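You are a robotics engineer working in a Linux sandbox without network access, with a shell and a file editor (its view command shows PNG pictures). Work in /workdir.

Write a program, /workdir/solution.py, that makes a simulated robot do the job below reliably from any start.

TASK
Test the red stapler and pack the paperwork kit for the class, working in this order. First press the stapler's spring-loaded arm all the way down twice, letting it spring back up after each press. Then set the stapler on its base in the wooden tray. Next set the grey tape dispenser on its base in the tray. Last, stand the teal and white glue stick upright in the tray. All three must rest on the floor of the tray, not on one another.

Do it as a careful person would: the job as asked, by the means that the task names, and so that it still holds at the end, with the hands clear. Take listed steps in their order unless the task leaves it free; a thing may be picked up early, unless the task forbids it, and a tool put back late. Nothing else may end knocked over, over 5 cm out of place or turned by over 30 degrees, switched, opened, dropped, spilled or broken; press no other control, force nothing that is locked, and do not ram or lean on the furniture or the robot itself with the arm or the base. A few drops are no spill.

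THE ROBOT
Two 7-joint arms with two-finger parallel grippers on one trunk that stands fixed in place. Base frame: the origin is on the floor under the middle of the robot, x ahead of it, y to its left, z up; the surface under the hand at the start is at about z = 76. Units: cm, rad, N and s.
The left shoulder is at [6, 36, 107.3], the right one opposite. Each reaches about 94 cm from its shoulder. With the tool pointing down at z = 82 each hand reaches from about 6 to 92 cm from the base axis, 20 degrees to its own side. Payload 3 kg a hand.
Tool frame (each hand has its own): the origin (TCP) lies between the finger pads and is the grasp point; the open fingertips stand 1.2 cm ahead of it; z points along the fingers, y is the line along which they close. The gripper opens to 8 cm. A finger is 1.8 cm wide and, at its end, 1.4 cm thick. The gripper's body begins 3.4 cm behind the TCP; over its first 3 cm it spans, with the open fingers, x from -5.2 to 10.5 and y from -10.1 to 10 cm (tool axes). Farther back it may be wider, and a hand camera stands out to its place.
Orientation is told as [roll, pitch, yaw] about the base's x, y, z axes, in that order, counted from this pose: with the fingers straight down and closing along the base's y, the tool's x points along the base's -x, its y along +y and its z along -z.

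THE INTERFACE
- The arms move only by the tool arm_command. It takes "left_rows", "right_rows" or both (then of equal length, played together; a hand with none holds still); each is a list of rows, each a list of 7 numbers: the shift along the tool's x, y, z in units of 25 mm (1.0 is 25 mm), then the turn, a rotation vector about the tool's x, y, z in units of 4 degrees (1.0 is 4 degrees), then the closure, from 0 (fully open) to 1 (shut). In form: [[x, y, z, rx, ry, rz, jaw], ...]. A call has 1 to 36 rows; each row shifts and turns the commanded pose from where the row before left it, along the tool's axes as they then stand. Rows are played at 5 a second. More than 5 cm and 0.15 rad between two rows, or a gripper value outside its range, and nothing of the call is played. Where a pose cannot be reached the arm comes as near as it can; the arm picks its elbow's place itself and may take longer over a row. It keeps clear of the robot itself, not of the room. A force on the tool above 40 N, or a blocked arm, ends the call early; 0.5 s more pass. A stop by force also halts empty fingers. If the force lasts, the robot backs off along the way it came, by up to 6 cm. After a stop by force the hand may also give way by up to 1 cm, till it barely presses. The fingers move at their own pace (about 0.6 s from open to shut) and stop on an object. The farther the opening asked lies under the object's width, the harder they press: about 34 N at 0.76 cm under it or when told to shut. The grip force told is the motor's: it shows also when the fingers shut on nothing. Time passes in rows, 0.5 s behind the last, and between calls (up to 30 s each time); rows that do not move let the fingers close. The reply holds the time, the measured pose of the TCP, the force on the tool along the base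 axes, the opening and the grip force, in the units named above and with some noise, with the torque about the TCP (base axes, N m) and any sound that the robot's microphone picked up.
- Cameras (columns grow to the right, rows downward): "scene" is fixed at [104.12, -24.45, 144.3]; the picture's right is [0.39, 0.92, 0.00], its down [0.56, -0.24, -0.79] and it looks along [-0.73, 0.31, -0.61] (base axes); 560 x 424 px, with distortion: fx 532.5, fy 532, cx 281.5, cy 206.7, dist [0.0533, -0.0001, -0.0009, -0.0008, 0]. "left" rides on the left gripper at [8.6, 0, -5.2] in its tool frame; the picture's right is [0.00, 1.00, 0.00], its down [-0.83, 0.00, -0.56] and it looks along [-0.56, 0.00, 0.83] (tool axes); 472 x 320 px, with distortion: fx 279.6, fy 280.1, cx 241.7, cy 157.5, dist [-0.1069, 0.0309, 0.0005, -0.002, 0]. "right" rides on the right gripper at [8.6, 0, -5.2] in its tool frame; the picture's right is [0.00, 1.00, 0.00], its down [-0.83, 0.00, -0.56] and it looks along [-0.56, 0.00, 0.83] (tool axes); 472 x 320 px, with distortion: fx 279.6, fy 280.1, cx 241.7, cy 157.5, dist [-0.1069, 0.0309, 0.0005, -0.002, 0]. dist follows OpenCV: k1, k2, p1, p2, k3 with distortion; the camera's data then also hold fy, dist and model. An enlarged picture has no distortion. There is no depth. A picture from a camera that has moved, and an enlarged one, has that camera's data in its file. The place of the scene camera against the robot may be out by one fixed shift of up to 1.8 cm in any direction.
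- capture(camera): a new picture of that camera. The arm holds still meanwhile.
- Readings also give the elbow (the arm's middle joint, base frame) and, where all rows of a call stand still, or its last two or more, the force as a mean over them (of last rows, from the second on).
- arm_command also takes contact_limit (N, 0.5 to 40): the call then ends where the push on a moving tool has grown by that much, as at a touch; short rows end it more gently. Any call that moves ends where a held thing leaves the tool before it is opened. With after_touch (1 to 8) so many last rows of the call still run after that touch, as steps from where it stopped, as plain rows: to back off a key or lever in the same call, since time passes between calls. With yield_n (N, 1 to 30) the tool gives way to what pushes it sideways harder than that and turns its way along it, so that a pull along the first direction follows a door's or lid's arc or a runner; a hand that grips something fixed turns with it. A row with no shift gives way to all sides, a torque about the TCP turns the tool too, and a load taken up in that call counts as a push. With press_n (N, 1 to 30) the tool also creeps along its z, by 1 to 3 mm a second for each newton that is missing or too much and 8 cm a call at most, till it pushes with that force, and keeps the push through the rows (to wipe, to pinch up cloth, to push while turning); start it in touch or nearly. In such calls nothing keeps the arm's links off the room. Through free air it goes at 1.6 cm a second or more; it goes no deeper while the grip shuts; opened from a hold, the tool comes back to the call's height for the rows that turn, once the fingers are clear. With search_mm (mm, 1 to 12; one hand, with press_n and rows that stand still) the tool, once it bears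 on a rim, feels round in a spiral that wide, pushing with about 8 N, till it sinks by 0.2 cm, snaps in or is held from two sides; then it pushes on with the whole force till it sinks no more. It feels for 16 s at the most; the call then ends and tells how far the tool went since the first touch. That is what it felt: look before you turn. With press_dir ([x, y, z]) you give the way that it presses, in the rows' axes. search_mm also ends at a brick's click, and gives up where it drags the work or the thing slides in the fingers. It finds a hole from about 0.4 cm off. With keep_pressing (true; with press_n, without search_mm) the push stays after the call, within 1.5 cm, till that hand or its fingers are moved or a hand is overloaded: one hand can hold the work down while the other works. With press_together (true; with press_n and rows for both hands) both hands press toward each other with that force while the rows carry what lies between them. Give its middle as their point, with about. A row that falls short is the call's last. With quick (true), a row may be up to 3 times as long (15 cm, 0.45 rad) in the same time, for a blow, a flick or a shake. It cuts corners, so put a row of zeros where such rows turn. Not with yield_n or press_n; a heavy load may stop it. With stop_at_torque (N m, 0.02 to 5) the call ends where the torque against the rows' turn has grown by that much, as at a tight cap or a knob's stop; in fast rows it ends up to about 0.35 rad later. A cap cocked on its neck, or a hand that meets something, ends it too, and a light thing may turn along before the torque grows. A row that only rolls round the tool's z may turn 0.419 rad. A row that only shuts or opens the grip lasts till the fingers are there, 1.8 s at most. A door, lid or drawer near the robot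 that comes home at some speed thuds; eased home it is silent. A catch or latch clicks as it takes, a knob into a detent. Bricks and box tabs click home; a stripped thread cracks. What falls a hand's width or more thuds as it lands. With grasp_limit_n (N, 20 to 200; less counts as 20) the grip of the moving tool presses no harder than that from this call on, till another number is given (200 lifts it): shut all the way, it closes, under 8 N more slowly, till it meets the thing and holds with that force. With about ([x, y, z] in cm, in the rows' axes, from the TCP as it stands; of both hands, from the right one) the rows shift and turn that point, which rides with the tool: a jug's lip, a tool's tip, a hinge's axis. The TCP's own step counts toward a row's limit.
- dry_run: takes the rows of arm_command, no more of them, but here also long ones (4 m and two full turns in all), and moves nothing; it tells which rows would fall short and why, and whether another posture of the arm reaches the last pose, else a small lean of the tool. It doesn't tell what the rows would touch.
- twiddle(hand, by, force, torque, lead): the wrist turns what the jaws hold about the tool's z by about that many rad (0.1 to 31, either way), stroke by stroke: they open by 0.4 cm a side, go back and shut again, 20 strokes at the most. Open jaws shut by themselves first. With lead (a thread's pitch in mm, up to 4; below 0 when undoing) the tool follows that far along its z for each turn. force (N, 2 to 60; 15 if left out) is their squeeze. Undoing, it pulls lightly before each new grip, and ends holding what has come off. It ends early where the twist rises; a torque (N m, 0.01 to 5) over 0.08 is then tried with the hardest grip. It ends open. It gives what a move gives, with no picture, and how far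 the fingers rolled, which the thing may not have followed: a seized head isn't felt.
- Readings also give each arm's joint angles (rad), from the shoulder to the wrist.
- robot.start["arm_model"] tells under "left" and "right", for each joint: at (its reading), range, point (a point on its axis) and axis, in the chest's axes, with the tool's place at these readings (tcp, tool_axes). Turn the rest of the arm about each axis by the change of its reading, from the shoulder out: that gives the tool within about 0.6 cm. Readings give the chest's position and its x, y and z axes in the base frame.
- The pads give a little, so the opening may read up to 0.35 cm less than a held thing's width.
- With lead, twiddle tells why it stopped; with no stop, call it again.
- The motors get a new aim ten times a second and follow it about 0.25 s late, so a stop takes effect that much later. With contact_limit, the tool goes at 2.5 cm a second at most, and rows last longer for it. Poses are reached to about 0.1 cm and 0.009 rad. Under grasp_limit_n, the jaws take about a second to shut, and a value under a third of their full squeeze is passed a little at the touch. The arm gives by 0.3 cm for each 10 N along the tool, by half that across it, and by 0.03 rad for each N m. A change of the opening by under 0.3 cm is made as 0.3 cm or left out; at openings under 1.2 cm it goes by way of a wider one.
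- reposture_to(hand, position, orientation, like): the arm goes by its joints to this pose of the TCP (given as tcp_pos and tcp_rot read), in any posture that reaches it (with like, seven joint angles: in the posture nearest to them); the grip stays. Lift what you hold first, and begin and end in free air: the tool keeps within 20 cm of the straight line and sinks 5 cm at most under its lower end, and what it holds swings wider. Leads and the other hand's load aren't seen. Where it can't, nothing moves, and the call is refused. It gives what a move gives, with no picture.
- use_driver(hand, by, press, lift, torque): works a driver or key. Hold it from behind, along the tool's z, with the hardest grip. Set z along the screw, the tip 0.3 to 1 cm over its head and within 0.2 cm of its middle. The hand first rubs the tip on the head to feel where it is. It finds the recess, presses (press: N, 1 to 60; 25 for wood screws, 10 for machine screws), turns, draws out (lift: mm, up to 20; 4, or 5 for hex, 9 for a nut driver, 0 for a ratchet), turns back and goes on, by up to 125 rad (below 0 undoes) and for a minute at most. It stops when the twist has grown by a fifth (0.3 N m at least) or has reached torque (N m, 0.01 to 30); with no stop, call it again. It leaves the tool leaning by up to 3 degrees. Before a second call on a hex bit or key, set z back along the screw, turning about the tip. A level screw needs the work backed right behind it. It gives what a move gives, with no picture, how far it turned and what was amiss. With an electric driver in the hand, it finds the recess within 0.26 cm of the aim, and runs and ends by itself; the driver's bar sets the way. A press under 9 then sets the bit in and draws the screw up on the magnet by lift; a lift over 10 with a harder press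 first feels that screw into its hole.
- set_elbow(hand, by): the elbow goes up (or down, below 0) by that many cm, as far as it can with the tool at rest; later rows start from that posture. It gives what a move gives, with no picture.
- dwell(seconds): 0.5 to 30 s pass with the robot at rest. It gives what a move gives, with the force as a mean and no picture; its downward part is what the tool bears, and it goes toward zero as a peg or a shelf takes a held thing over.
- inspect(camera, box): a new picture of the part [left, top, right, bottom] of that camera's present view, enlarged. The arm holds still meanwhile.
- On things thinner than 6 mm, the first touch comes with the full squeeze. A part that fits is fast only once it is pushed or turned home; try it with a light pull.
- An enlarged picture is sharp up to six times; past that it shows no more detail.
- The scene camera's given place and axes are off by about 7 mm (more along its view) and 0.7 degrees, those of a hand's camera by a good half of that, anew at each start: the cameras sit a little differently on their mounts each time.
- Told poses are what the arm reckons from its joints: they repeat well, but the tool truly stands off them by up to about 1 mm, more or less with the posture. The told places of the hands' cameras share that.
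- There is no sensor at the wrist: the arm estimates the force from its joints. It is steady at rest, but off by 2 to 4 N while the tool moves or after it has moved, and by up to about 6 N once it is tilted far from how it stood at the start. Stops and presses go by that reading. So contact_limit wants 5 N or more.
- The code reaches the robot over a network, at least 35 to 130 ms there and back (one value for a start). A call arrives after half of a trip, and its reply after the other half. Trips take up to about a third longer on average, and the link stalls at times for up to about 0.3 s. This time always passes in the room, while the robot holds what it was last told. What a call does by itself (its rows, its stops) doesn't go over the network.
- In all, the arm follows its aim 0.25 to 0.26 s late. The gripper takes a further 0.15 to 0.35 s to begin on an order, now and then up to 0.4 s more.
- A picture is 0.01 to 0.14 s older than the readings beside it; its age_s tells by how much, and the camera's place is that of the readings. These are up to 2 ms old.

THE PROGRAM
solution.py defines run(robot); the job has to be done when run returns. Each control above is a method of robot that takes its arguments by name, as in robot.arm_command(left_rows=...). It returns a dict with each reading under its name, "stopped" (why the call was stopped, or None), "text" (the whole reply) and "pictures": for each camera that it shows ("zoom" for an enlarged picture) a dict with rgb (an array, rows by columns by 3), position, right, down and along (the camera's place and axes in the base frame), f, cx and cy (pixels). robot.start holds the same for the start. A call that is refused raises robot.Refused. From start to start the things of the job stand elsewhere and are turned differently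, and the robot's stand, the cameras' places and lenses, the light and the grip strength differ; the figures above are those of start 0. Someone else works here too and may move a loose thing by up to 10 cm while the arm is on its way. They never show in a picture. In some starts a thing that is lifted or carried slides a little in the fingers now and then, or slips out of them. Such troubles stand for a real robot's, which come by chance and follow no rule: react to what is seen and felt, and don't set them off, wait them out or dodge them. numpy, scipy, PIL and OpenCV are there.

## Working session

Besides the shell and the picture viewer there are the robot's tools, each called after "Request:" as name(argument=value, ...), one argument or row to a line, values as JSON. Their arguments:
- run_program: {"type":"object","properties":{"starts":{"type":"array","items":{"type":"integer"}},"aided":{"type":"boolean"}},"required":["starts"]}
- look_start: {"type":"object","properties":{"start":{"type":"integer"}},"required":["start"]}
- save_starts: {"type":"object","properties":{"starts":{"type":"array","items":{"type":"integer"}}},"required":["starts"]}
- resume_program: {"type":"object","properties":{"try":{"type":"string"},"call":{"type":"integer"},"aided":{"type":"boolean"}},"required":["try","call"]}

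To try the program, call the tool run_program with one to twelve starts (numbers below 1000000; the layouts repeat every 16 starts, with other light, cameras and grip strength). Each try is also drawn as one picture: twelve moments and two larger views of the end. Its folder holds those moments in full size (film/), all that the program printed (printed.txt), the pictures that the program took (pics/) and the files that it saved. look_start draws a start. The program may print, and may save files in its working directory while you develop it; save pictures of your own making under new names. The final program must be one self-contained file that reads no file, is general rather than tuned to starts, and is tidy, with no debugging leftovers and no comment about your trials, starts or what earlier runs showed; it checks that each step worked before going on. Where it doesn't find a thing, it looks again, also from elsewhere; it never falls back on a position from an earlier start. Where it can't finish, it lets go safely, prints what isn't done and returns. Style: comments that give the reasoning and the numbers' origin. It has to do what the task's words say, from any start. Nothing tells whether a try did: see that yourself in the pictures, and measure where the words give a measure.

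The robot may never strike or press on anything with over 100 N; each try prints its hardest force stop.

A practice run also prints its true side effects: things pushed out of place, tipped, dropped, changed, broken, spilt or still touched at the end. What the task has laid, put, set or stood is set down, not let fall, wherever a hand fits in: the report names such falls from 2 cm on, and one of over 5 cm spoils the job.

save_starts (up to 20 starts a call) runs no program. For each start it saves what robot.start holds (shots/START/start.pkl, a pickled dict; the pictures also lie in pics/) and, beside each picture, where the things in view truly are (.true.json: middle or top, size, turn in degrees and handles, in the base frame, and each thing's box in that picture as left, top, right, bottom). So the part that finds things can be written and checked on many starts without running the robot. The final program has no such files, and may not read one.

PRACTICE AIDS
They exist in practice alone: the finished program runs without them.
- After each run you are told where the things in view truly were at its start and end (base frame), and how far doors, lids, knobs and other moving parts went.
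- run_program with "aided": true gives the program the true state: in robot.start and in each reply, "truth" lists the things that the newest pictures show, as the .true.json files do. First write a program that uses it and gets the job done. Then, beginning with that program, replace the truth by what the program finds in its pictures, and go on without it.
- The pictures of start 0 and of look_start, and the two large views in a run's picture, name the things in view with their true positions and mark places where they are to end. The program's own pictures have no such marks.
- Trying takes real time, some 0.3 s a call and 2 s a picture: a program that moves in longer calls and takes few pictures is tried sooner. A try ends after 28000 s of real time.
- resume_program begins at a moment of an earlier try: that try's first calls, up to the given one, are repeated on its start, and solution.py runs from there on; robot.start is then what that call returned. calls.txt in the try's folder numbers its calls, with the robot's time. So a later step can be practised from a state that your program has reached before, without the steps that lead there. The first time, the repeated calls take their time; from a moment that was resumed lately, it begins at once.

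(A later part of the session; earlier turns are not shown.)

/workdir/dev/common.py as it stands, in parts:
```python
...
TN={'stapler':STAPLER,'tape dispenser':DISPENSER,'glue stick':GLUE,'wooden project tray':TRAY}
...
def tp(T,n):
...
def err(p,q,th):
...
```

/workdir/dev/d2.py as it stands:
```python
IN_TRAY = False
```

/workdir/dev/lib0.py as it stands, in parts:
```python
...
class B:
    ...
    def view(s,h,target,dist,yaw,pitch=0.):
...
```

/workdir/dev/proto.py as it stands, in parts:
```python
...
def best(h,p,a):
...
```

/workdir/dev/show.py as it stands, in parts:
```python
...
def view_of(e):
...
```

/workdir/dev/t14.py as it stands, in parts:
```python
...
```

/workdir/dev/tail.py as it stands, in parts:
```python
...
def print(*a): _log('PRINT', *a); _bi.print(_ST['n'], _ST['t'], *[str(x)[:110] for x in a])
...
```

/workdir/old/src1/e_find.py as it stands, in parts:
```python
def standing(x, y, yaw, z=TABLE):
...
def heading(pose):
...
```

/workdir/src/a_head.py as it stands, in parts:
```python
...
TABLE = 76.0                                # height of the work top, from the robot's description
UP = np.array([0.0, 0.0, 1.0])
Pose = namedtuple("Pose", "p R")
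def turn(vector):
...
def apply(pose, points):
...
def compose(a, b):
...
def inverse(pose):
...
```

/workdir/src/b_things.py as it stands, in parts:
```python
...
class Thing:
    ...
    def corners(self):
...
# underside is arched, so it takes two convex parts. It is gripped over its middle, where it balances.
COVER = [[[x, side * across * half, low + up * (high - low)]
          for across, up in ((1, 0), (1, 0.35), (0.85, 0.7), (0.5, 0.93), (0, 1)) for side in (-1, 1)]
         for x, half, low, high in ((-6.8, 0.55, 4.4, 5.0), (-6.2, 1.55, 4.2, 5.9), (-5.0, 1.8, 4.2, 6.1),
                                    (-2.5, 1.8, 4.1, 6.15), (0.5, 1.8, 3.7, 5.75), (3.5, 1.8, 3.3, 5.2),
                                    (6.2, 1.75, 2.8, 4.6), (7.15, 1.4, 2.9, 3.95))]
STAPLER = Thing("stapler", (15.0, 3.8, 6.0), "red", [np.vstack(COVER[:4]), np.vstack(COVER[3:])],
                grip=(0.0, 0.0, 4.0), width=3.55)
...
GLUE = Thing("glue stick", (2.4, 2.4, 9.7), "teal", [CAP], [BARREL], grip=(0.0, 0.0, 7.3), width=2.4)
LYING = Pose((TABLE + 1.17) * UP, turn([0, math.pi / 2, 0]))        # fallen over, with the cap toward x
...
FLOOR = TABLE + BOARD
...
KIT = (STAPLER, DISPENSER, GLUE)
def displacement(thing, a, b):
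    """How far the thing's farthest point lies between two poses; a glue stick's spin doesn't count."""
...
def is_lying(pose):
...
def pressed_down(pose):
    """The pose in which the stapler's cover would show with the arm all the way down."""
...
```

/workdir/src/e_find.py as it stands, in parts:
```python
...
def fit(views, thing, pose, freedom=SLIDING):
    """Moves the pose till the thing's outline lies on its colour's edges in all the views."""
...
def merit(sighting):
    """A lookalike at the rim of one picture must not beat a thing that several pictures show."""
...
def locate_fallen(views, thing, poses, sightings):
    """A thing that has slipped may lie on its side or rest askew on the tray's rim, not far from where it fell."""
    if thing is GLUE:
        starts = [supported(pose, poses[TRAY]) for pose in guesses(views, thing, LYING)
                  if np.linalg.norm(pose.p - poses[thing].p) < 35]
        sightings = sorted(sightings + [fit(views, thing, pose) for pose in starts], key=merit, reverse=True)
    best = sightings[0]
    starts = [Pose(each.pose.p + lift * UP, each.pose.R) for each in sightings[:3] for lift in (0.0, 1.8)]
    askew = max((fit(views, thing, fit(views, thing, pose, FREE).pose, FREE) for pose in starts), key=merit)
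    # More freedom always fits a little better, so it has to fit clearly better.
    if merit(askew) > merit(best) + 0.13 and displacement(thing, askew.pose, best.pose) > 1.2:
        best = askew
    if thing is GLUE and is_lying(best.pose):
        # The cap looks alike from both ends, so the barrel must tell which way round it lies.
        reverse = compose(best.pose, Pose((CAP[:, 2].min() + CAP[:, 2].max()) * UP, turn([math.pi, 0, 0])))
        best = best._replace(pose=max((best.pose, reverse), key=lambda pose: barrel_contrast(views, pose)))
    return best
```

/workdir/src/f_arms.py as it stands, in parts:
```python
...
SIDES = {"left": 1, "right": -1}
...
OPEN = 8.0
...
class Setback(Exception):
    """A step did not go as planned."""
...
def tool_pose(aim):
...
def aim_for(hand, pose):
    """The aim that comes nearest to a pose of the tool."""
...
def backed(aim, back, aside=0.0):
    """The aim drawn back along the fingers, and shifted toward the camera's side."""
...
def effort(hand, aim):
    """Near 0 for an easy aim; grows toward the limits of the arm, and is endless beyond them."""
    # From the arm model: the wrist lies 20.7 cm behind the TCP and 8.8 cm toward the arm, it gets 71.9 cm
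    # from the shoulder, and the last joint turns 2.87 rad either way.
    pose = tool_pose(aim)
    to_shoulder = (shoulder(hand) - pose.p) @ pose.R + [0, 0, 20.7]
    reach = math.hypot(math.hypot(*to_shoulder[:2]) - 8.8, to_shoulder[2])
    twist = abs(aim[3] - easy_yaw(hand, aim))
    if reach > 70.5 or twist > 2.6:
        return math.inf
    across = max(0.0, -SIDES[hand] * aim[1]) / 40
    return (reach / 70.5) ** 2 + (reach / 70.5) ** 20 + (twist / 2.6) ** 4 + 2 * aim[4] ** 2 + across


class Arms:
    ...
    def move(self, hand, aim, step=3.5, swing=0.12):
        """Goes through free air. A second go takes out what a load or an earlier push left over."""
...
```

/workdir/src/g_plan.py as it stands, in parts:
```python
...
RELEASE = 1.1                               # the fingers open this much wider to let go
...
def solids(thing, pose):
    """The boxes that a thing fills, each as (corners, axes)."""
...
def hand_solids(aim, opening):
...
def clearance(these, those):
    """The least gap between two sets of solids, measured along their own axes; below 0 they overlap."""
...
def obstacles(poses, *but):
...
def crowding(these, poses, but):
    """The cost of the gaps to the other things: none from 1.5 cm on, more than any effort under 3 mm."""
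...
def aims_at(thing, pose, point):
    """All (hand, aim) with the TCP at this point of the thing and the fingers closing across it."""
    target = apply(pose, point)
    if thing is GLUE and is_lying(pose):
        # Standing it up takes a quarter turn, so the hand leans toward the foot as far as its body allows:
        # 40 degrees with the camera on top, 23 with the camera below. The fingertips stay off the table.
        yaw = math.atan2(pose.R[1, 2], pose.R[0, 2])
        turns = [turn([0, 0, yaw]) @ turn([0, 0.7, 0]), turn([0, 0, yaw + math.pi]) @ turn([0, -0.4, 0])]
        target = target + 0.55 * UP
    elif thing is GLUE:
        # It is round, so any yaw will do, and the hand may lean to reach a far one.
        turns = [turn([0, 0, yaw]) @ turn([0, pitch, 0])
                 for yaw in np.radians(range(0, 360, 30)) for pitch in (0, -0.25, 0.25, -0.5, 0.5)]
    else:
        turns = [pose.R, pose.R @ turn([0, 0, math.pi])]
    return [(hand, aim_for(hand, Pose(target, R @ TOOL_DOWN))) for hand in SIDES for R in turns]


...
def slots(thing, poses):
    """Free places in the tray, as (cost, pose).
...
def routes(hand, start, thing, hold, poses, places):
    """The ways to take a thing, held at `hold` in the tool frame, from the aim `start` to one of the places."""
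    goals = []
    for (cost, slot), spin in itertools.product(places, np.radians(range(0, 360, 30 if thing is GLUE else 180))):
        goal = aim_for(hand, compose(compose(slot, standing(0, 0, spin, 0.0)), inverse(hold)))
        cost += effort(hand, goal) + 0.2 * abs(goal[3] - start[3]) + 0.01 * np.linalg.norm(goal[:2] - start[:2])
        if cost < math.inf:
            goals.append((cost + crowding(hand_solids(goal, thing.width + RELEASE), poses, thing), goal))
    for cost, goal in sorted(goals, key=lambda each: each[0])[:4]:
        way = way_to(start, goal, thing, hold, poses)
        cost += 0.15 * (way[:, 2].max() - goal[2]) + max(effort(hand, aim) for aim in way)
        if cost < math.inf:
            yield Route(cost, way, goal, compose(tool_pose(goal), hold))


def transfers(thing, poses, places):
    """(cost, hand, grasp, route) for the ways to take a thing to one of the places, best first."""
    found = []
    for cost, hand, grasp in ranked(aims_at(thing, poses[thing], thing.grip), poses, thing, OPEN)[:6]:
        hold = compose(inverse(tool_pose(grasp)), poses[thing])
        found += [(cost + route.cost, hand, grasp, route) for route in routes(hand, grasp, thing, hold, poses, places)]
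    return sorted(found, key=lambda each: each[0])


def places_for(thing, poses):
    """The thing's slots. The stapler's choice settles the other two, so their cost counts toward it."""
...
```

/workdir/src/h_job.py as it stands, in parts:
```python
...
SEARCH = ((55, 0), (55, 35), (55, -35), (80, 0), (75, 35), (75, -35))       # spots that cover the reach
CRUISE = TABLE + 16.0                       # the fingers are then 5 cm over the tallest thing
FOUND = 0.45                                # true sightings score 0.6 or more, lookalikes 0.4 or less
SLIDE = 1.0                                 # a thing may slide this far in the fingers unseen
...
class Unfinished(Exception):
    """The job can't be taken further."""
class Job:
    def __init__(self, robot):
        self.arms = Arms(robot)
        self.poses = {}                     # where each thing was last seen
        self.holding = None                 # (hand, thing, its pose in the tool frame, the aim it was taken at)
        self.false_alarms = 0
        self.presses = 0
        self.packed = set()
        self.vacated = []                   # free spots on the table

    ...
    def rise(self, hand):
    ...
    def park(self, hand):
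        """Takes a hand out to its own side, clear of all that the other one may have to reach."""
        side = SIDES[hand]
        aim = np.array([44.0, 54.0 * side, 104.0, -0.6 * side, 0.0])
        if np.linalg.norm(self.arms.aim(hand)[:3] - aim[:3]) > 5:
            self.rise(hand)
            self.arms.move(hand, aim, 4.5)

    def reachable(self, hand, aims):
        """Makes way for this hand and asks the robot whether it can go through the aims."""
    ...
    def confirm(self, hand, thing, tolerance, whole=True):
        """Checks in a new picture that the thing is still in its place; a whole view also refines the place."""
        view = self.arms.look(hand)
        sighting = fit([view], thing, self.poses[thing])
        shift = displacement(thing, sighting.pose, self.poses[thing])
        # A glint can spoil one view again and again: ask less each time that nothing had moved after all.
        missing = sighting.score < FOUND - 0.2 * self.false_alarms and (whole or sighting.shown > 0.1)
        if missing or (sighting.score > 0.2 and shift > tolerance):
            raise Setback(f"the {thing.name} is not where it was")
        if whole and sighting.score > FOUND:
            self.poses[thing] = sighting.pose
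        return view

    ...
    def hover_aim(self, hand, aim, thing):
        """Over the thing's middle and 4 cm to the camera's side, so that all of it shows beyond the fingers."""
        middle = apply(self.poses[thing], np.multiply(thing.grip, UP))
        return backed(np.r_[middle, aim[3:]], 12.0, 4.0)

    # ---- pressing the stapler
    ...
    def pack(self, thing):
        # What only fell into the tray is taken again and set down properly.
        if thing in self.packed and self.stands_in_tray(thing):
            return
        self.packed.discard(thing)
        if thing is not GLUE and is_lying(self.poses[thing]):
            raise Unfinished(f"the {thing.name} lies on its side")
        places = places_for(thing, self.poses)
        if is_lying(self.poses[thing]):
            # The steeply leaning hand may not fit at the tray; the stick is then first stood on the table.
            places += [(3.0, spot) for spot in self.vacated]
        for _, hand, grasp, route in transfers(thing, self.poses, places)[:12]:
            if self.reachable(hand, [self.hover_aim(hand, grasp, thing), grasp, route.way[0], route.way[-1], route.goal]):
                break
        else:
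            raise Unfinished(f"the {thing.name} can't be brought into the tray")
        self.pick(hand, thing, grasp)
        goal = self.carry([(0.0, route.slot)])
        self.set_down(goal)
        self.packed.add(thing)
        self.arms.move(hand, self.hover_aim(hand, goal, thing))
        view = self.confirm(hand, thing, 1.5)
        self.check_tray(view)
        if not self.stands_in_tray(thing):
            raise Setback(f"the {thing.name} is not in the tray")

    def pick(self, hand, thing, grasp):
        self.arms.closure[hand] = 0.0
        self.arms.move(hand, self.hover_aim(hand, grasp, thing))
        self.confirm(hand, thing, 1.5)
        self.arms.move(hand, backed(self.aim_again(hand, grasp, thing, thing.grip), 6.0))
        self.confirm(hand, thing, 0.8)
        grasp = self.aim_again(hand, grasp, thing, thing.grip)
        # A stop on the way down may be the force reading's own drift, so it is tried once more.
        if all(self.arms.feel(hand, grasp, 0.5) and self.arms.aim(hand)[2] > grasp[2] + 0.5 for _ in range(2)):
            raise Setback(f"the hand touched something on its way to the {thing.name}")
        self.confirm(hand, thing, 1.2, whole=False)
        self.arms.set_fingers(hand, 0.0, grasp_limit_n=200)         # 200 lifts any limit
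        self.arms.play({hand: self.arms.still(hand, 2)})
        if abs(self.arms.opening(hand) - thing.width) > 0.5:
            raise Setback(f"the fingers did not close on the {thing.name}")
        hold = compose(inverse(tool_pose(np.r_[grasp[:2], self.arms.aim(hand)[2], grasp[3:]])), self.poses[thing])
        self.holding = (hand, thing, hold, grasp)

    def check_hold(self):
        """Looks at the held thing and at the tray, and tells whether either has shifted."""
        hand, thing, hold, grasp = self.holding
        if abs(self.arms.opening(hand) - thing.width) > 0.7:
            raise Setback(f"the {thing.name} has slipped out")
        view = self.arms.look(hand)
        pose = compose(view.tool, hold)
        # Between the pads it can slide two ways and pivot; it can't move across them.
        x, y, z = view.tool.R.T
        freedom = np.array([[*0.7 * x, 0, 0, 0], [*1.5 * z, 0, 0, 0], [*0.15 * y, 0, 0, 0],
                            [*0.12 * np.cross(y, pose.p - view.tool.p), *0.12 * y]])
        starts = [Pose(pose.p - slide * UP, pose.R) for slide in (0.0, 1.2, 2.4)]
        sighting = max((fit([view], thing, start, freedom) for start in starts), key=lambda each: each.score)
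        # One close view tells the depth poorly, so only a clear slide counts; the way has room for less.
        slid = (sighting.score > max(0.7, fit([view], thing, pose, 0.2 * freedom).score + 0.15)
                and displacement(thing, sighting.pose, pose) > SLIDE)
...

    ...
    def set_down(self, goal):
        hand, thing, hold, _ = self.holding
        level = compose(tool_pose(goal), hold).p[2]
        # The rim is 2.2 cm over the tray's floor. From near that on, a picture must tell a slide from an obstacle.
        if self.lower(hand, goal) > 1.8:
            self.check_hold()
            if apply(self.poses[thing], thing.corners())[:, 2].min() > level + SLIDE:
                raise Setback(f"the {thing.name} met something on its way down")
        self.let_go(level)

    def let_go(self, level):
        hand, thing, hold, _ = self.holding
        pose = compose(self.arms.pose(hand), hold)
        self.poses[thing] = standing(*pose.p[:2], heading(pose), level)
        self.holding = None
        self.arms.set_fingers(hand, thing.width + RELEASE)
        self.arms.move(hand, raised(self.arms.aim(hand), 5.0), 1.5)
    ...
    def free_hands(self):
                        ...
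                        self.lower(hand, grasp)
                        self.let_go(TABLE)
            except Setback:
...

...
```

```bash
cd /workdir && cat > dev/t21.py <<'E'
from show import *
import glob,os
R={}
for d in sorted(glob.glob('runs/00[78]_*')+glob.glob('runs/018_*')):
    if not os.path.exists(d+'/log.pkl'): continue
    L=pickle.load(open(d+'/log.pkl','rb')); mount={e['hand']:e['mount'] for e in L}
    for e in L[:55]:
        T=e['truth']
        if 'stapler' not in T or T['stapler']['tilt']>0 or T.get('stapler arm',{}).get('now',0)>.3: continue
        v=view_of({**e,'mount':mount[e['hand']]}); p=tp(T,'stapler'); s=fit([v],STAPLER,p)
        if s.shown>.3 and s.score>.3:
            R.setdefault(e['tag'],[]).append([s.score,*abs(err(s.pose,p,STAPLER))])
            if e['tag']=='confirm' and s.shown>.99: R.setdefault('sprung',[]).append([s.score-fit([v],STAPLER,pressed_down(s.pose)).score])
for k in R: print(k,len(R[k]),*np.percentile(R[k],[2,50,98],axis=0).T)
E
python3 dev/t21.py; python3 - <<'E'
p='src/b_things.py'; s=open(p).read()
a=s.index('COVER = '); b=s.index('STAPLER = ')
s=s[:a]+'''COVER = [[[x, side * across * half, low + up * (high - low)]
          for across, up in ((0.85, 0), (1, 0.25), (1, 0.65), (0.65, 0.93), (0, 1)) for side in (-1, 1)]
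         for x, half, low, high in ((-6.75, 0.8, 4.5, 5.55), (-6.3, 1.45, 4.45, 5.75), (-5.5, 1.7, 4.3, 5.8),
                                    (-2.5, 1.8, 4.15, 5.8), (0.5, 1.75, 3.65, 5.6), (3.5, 1.75, 3.25, 4.95),
                                    (6.75, 1.65, 2.5, 4.25), (7.15, 0.9, 2.9, 3.95))]
'''+s[b:]
open(p,'w').write(s)
E
echo NEW; python3 dev/t21.py; python3 dev/t17.py; python3 dev/t14.py runs/018_start115; python3 dev/t18.py | head -3
```

```text
survey 40 [0.8  0.94 0.98] [0.   0.07 0.33] [0.02 0.15 0.5 ] [0.07 0.5  2.22]
confirm 173 [0.69 0.94 0.99] [0.   0.11 0.65] [0.   0.07 0.45] [0.02 0.32 3.11]
look_round 108 [0.62 0.89 0.98] [0.   0.09 0.39] [0.   0.12 0.64] [0.03 0.58 3.46]
sprung 66 [0.08 0.29 0.69]
check_hold 52 [0.49 0.91 0.98] [0.   0.12 0.69] [0.01 0.16 1.15] [0.02 1.5  5.2 ]
NEW
survey 40 [0.84 0.95 0.99] [0.01 0.11 0.24] [0.03 0.15 0.35] [0.07 0.46 1.9 ]
confirm 173 [0.74 0.96 0.99] [0.   0.09 0.5 ] [0.   0.06 0.29] [0.01 0.24 1.94]
look_round 108 [0.74 0.93 0.99] [0.01 0.11 0.28] [0.01 0.1  0.49] [0.03 0.45 2.19]
sprung 69 [0.07 0.25 0.64]
check_hold 52 [0.5  0.95 0.99] [0.01 0.11 0.82] [0.01 0.12 0.88] [0.02 0.77 4.72]
Pose(p=array([0.  , 0.  , 4.06]), R=array([[-1., -0.,  0.],
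       [-0.,  1.,  0.],
       [ 0.,  0., -1.]]))
048 [54.46 26.66 84.55] 0.98/0 0.98/1 0.97/10 0.97/8 0.90/7 0.73/9 0.95/19 0.95/17 0.12/16 0.09/17
    [ 0.1  -0.09  0.05] [54.32 26.74 82.04]
050 [54.54 17.41 84.52] 0.97/0 0.96/1 0.96/10 0.96/8 0.82/8 0.71/9 0.93/19 0.94/17 0.10/16 0.09/17
    [ 0.08 -0.08  0.06] [54.44 17.49 81.99]
053 [54.43  8.12 84.64] 0.81/0 0.82/2 0.77/9 0.78/8 0.94/20 0.94/20 0.73/20 0.74/18 0.93/21 0.94/21
    [ 2.22 -0.15  1.35] [54.16  9.77 80.72]
055 [54.67  0.77 84.65] 0.73/1 0.74/3 0.73/9 0.71/7 0.71/10 0.42/12 0.63/19 0.65/17 0.65/19 0.77/34
    [ 3.99 -0.12  2.01] [54.72  3.89 79.93]
057 [54.58  0.78 84.44] 0.76/0 0.79/2 0.76/9 0.77/7 0.58/10 0.51/17 0.71/19 0.71/17 0.50/18 0.51/18
    [ 0.29 -0.07  0.23] [54.52  1.04 81.75]
062 [54.64  0.74 84.14] 0.88/0 0.89/2 0.86/10 0.86/8 0.84/15 0.83/15 0.79/20 0.78/18 0.80/15 0.83/15
    [ 0.38 -0.07  0.55] [54.59  1.09 81.13]
tart115 9 st 0.84(2.9) t0 e0.1 | ta 0.76(3.0) t0 e0.1 | gl 0.86(4.5) t0 e0.1 | wo 0.80(3.4) t0 e0.1
tart115 98 st 0.93(1.2) t0 e0.2 | ta 0.92(0.6) t0 e0.0 | gl 0.92(3.0) t90 e6.2 | wo 0.98(1.4) t0 e0.1
tart115 109 st 0.84(3.0) t0 e0.1 | ta 0.73(3.0) t0 e0.0 | gl 0.97(3.0) t105 e6.0 | wo 0.75(2.1) t0 e0.2
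tart115 151 st 0.83(2.8) t0 e0.1 | ta 0.74(2.6) t0 e0.1 | gl 0.92(3.0) t0 e0.1 | wo 0.95(1.3) t0 e0.1
stapler 162 [[0.76 0.83 0.88 0.96]
 [0.86 0.91 0.96 0.98]] drop [[-0.21 -0.12 -0.05 -0.  ]
 [-0.12 -0.1  -0.02 -0.  ]]
```

```bash
cd /workdir && python3 - <<'E'
def sub(p,*pairs):
    s=open(p).read()
    for a,b in pairs:
        assert s.count(a)==1,(p,a,s.count(a)); s=s.replace(a,b)
    open(p,'w').write(s)
sub('src/e_find.py',('''    # More freedom always fits a little better, so it has to fit clearly better.
    if merit(askew) > merit(best) + 0.13 and displacement(thing, askew.pose, best.pose) > 1.2:
''','''    # More freedom always fits a little better. It has to fit far better where there is nothing to lean on.
    margin = 0.1 if clearance(solids(thing, best.pose), obstacles(poses, thing)) < 0.3 else 0.25
    if merit(askew) > merit(best) + margin and displacement(thing, askew.pose, best.pose) > 1.2:
'''))
sub('src/f_arms.py',('''    if reach > 70.5 or twist > 2.6:
''','''    if reach > 70.5 or twist > 2.6 or abs(aim[4]) > 1.25:       # leaning farther, the wrist would hit the table
'''))
sub('src/g_plan.py',('''        # Standing it up takes a quarter turn, so the hand leans toward the foot as far as its body allows:
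        # 40 degrees with the camera on top, 23 with the camera below. The fingertips stay off the table.
        yaw = math.atan2(pose.R[1, 2], pose.R[0, 2])
        turns = [turn([0, 0, yaw]) @ turn([0, 0.7, 0]), turn([0, 0, yaw + math.pi]) @ turn([0, -0.4, 0])]
        target = target + 0.55 * UP
''','''        # Standing it up takes a quarter turn, which must begin with as much lean as the hand's body allows:
        # 0.7 with the camera on top, 0.4 with the camera below. The fingertips stay 5 mm off the table.
        yaw = math.atan2(pose.R[1, 2], pose.R[0, 2])
        turns = [turn([0, 0, yaw + flip]) @ turn([0, pitch, 0]) for flip in (0, math.pi) for pitch in (0.7, 0, -0.4)]
        target = target + 0.55 * UP
'''),
('''    for (cost, slot), spin in itertools.product(places, np.radians(range(0, 360, 30 if thing is GLUE else 180))):
        goal = aim_for(hand, compose(compose(slot, standing(0, 0, spin, 0.0)), inverse(hold)))
        cost += effort(hand, goal) + 0.2 * abs(goal[3] - start[3]) + 0.01 * np.linalg.norm(goal[:2] - start[:2])
        if cost < math.inf:
            goals.append((cost + crowding(hand_solids(goal, thing.width + RELEASE), poses, thing), goal))
''','''    for (cost, slot), spin in itertools.product(places, np.radians(range(0, 360, 30 if thing is GLUE else 180))):
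        tool = compose(compose(slot, standing(0, 0, spin, 0.0)), inverse(hold))
        goal = aim_for(hand, tool)
        cost += effort(hand, goal) + 0.2 * abs(goal[3] - start[3]) + 0.01 * np.linalg.norm(goal[:2] - start[:2])
        if cost < math.inf and abs(tool.R[2, 1]) < 0.25:            # the fingers must close along a level line
            goals.append((cost + crowding(hand_solids(goal, thing.width + RELEASE), poses, thing), goal))
'''),
('poses, thing, OPEN)[:6]:','poses, thing, OPEN)[:12]:'))
s=open('src/g_plan.py').read()+'''

def places_for_fallen_glue(poses, spots):
    """Besides the slots, free spots on the table: the leaning hand may not fit at the tray, or where the stick lies.

    It is then first stood on such a spot, or even laid there so that it can be stood up next.
    """
    upright = slots(GLUE, poses) + [(3.0, spot) for spot in spots]
    lying = []
    for spot, yaw in itertools.product(spots, np.radians(range(0, 360, 60))):
        laid = compose(standing(*spot.p[:2], yaw, 0.0), compose(LYING, Pose(-GLUE.size[2] / 2 * UP, np.eye(3))))
        lying += [(cost, laid) for cost, *_ in transfers(GLUE, {**poses, GLUE: laid}, upright)[:1]]
    return upright + lying
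'''
open('src/g_plan.py','w').write(s)
sub('src/h_job.py',
('''        self.false_alarms = 0
        self.presses = 0
''','''        self.false_alarms = 0               # setbacks in a row after which nothing turned out to have moved
        self.failed = []                    # aims at which a thing could not be taken
        self.presses = 0
'''),
('''        side = SIDES[hand]
        aim = np.array([44.0, 54.0 * side, 104.0, -0.6 * side, 0.0])
        if np.linalg.norm(self.arms.aim(hand)[:3] - aim[:3]) > 5:
            self.rise(hand)
            self.arms.move(hand, aim, 4.5)
''','''        if np.linalg.norm((self.arms.aim(hand) - PARK[hand])[:3]) > 5:
            self.rise(hand)
            self.arms.move(hand, PARK[hand], 4.5)
'''),
('''CRUISE = ''','''PARK = {hand: np.array([44.0, 54.0 * side, 104.0, -0.6 * side, 0.0]) for hand, side in SIDES.items()}
CRUISE = '''),
('''        missing = sighting.score < FOUND - 0.2 * self.false_alarms and (whole or sighting.shown > 0.1)
        if missing or (sighting.score > 0.2 and shift > tolerance):
''','''        doubt = 0.2 * self.false_alarms
        missing = sighting.score < FOUND - doubt and (whole or sighting.shown > 0.1)
        if missing or (sighting.score > 0.2 + doubt and shift > tolerance):
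'''),
('''        if thing is not GLUE and is_lying(self.poses[thing]):
            raise Unfinished(f"the {thing.name} lies on its side")
        places = places_for(thing, self.poses)
        if is_lying(self.poses[thing]):
            # The steeply leaning hand may not fit at the tray; the stick is then first stood on the table.
            places += [(3.0, spot) for spot in self.vacated]
        for _, hand, grasp, route in transfers(thing, self.poses, places)[:12]:
            if self.reachable(hand, [self.hover_aim(hand, grasp, thing), grasp, route.way[0], route.way[-1], route.goal]):
                break
        else:
            raise Unfinished(f"the {thing.name} can't be brought into the tray")
        self.pick(hand, thing, grasp)
        goal''','''        hand, grasp, route = self.choose_transfer(thing)
        self.failed.append(grasp)
        self.pick(hand, thing, grasp)
        self.failed.clear()
        goal'''),
('''    def pick(self''','''    def choose_transfer(self, thing):
        """The best way to move the thing that the arm can follow to the end, and come away from."""
        if not is_lying(self.poses[thing]):
            places = places_for(thing, self.poses)
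        elif thing is GLUE:
            places = places_for_fallen_glue(self.poses, self.vacated)
        else:
            raise Unfinished(f"the {thing.name} lies on its side")
        options = transfers(thing, self.poses, places)
        options.sort(key=lambda option: option[0] + 2 * sum(abs(option[2] - aim).max() < 0.5 for aim in self.failed))
        for _, hand, grasp, route in options[:24]:
            if self.reachable(hand, [self.hover_aim(hand, grasp, thing), grasp, route.way[0], route.way[-1],
                                     route.goal, backed(route.goal, *HOVER), PARK[hand]]):
                return hand, grasp, route
        raise Unfinished(f"the {thing.name} can't be brought into the tray")

    def pick(self'''),
('''        """Over the thing's middle and 4 cm to the camera's side, so that all of it shows beyond the fingers."""
        middle = apply(self.poses[thing], np.multiply(thing.grip, UP))
        return backed(np.r_[middle, aim[3:]], 12.0, 4.0)
''','''        middle = apply(self.poses[thing], np.multiply(thing.grip, UP))
        return backed(np.r_[middle, aim[3:]], *HOVER)
'''),
('''CRUISE = ''','''HOVER = (12.0, 4.0)                         # from this far back and aside, a thing shows whole beyond the fingers
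CRUISE = '''),
('''        self.holding = (hand, thing, hold, grasp)

''','''        # If it leant across the fingers, they have pressed it straight.
        up = hold.R[:, 2]
        straighten = turn(np.cross(up, up * [1, 0, 1]) / math.hypot(up[0], up[2]))
        self.holding = (hand, thing, compose(Pose(np.zeros(3), straighten), hold), grasp)

'''),
('''        starts = [Pose(pose.p - slide * UP, pose.R) for slide in (0.0, 1.2, 2.4)]
''','''        starts = [compose(view.tool, compose(Pose(-slide * UP @ view.tool.R, turn([0, pivot, 0])), hold))
                  for slide, pivot in ((0.0, 0.0), (1.2, 0.0), (2.4, 0.0), (1.2, -0.25), (1.2, 0.25))]
'''),
('''        level = compose(tool_pose(goal), hold).p[2]
''',''),
('''            if apply(self.poses[thing], thing.corners())[:, 2].min() > level + SLIDE:
                raise Setback(f"the {thing.name} met something on its way down")
        self.let_go(level)

    def let_go(self, level):
        hand, thing, hold, _ = self.holding
        pose = compose(self.arms.pose(hand), hold)
        self.poses[thing] = standing(*pose.p[:2], heading(pose), level)
        self.holding = None
''','''            if apply(self.poses[thing], thing.corners())[:, 2].min() > FLOOR + SLIDE:
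                raise Setback(f"the {thing.name} met something on its way down")
        self.let_go(compose(tool_pose(goal), hold))

    def let_go(self, pose):
        hand, thing, _, _ = self.holding
        self.poses[thing], self.holding = pose, None
'''),
('self.let_go(TABLE)','self.let_go(compose(tool_pose(grasp), hold))'))
E
python3 build.py dev dev/topple.py dev/d2.py
cat > dev/t22.py <<'E'
# offline: options for a lying glue stick, from logged states
from show import *
import time
for d,n in (('018_start113',104),('018_start114',128),('018_start117',111),('018_start118',106),('018_start119',137)):
    L=pickle.load(open('runs/'+d+'/log.pkl','rb')); e=[x for x in L if x['n']>=n][0]; P={t:Pose(*e['poses'][t.name]) for t in TN.values()}
    spots=[Pose(*L[6]['poses'][t.name]) for t in KIT]; t0=time.time(); pl=places_for_fallen_glue(P,spots); o=transfers(GLUE,P,pl); print(d,len(pl),len(o),'%.1fs'%(time.time()-t0))
    for c,h,g,r in o[:3]: print('  %.1f'%c,h,g,r.goal,'lying' if is_lying(r.slot) else 'up')
E
python3 dev/t22.py
```

```text
1376 lines
018_start113 25 20 4.0s
  60.3 left [66.09  6.89 77.72 -1.49 -0.4 ] [55.65 23.04 77.72 -1.05 -0.4 ] lying
  60.9 left [66.09  6.89 77.72 -1.49 -0.4 ] [56.88 25.16 77.72  0.   -0.4 ] lying
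  61.5 left [66.09  6.89 77.72 -1.49 -0.4 ] [53.2  23.04 77.72 -2.09 -0.4 ] lying
018_start114 20 3 1.6s
  11.5 left [83.92 17.9  77.72 -1.15 -0.4 ] [55.74  8.11 83.9   0.5   1.17] up
  11.7 left [83.92 17.9  77.72 -1.15 -0.4 ] [55.54  8.31 83.9   1.03  1.17] up
  11.9 left [83.92 17.9  77.72 -1.15 -0.4 ] [58.97  6.25 83.9   1.03  1.17] upTraceback (most recent call last):
  File "/workdir/dev/t22.py", line 6, in <module>
    spots=[Pose(*L[6]['poses'][t.name]) for t in KIT]; t0=time.time(); pl=places_for_fallen_glue(P,spots); o=transfers(GLUE,P,pl); print(d,len(pl),len(o),'%.1fs'%(time.time()-t0))
                 ~~~~~~~~~~~~~^^^^^^^^
KeyError: 'glue stick'
```

```bash
cd /workdir && sed -i "s/spots=\[Pose(\*L\[6\]\['poses'\]\[t.name\]) for t in KIT\]/spots=[Pose(*[x for x in L if len(x['poses'])==4][0]['poses'][t.name]) for t in KIT]/" dev/t22.py && python3 dev/t22.py | tail -12; grep -m12 -E "locate|find" runs/018_start117/trace.txt | cut -c1-150
```

```text
  11.5 left [83.92 17.9  77.72 -1.15 -0.4 ] [55.74  8.11 83.9   0.5   1.17] up
  11.7 left [83.92 17.9  77.72 -1.15 -0.4 ] [55.54  8.31 83.9   1.03  1.17] up
  11.9 left [83.92 17.9  77.72 -1.15 -0.4 ] [58.97  6.25 83.9   1.03  1.17] up
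018_start117 25 32 3.2s
  12.3 right [73.09  1.55 77.72 -0.41 -0.  ] [ 52.47 -18.98  77.72   0.    -0.  ] lying
  12.5 right [73.09  1.55 77.72  2.73 -0.  ] [ 52.47 -18.98  77.72   3.14  -0.  ] lying
  12.6 right [73.09  1.55 77.72  2.73 -0.  ] [ 51.25 -21.1   77.72   2.09  -0.  ] lying
018_start118 22 0 2.3s
018_start119 25 32 2.9s
  9.2 right [ 59.22 -12.97  77.72   1.83  -0.  ] [ 46.15 -41.52  77.72   1.05   0.  ] lying
  9.3 right [ 59.22 -12.97  77.72   1.83  -0.  ] [ 43.7  -41.52  77.72   2.09   0.  ] lying
  9.3 right [ 59.22 -12.97  77.72   1.83  -0.  ] [ 60.28 -18.92  77.72   2.09   0.  ] lying
9 9.6 > find tray
9 9.6   locate tray 0.82 (3.46) [50.09  6.39 76.  ] tilt 0 up [0. 0. 1.] err [-0.11  0.09  0.  ] -0
9 9.6 > find stapler
9 9.6   locate stapler 0.83 (3.00) [47.58 28.32 76.  ] tilt 0 up [0. 0. 1.] err [-0.32 -0.08 -0.  ] 0
9 9.6 > find tape dispenser
9 9.6   locate tape dispenser 0.74 (3.00) [ 50.02 -18.98  76.  ] tilt 0 up [0. 0. 1.] err [-0.18  0.12 -0.  ] 0
9 9.6 > find glue stick
9 9.6   locate glue stick 0.43 (5.00) [65.51  6.18 76.  ] tilt 0 up [0. 0. 1.] err [-0.39 -0.02  0.05] 0
20 22.7   locate glue stick 0.68 (3.00) [65.71  6.09 76.  ] tilt 0 up [0. 0. 1.] err [-0.19 -0.11  0.05] 0
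98 130.3 > find glue stick
108 139.3   locate glue stick 0.87 (3.00) [66.4   4.48 77.17] tilt 90 up [ 0.92 -0.4   0.  ] err [-0.16 -0.77 -0.13] 0
118 149.6 > find tape dispenser
```

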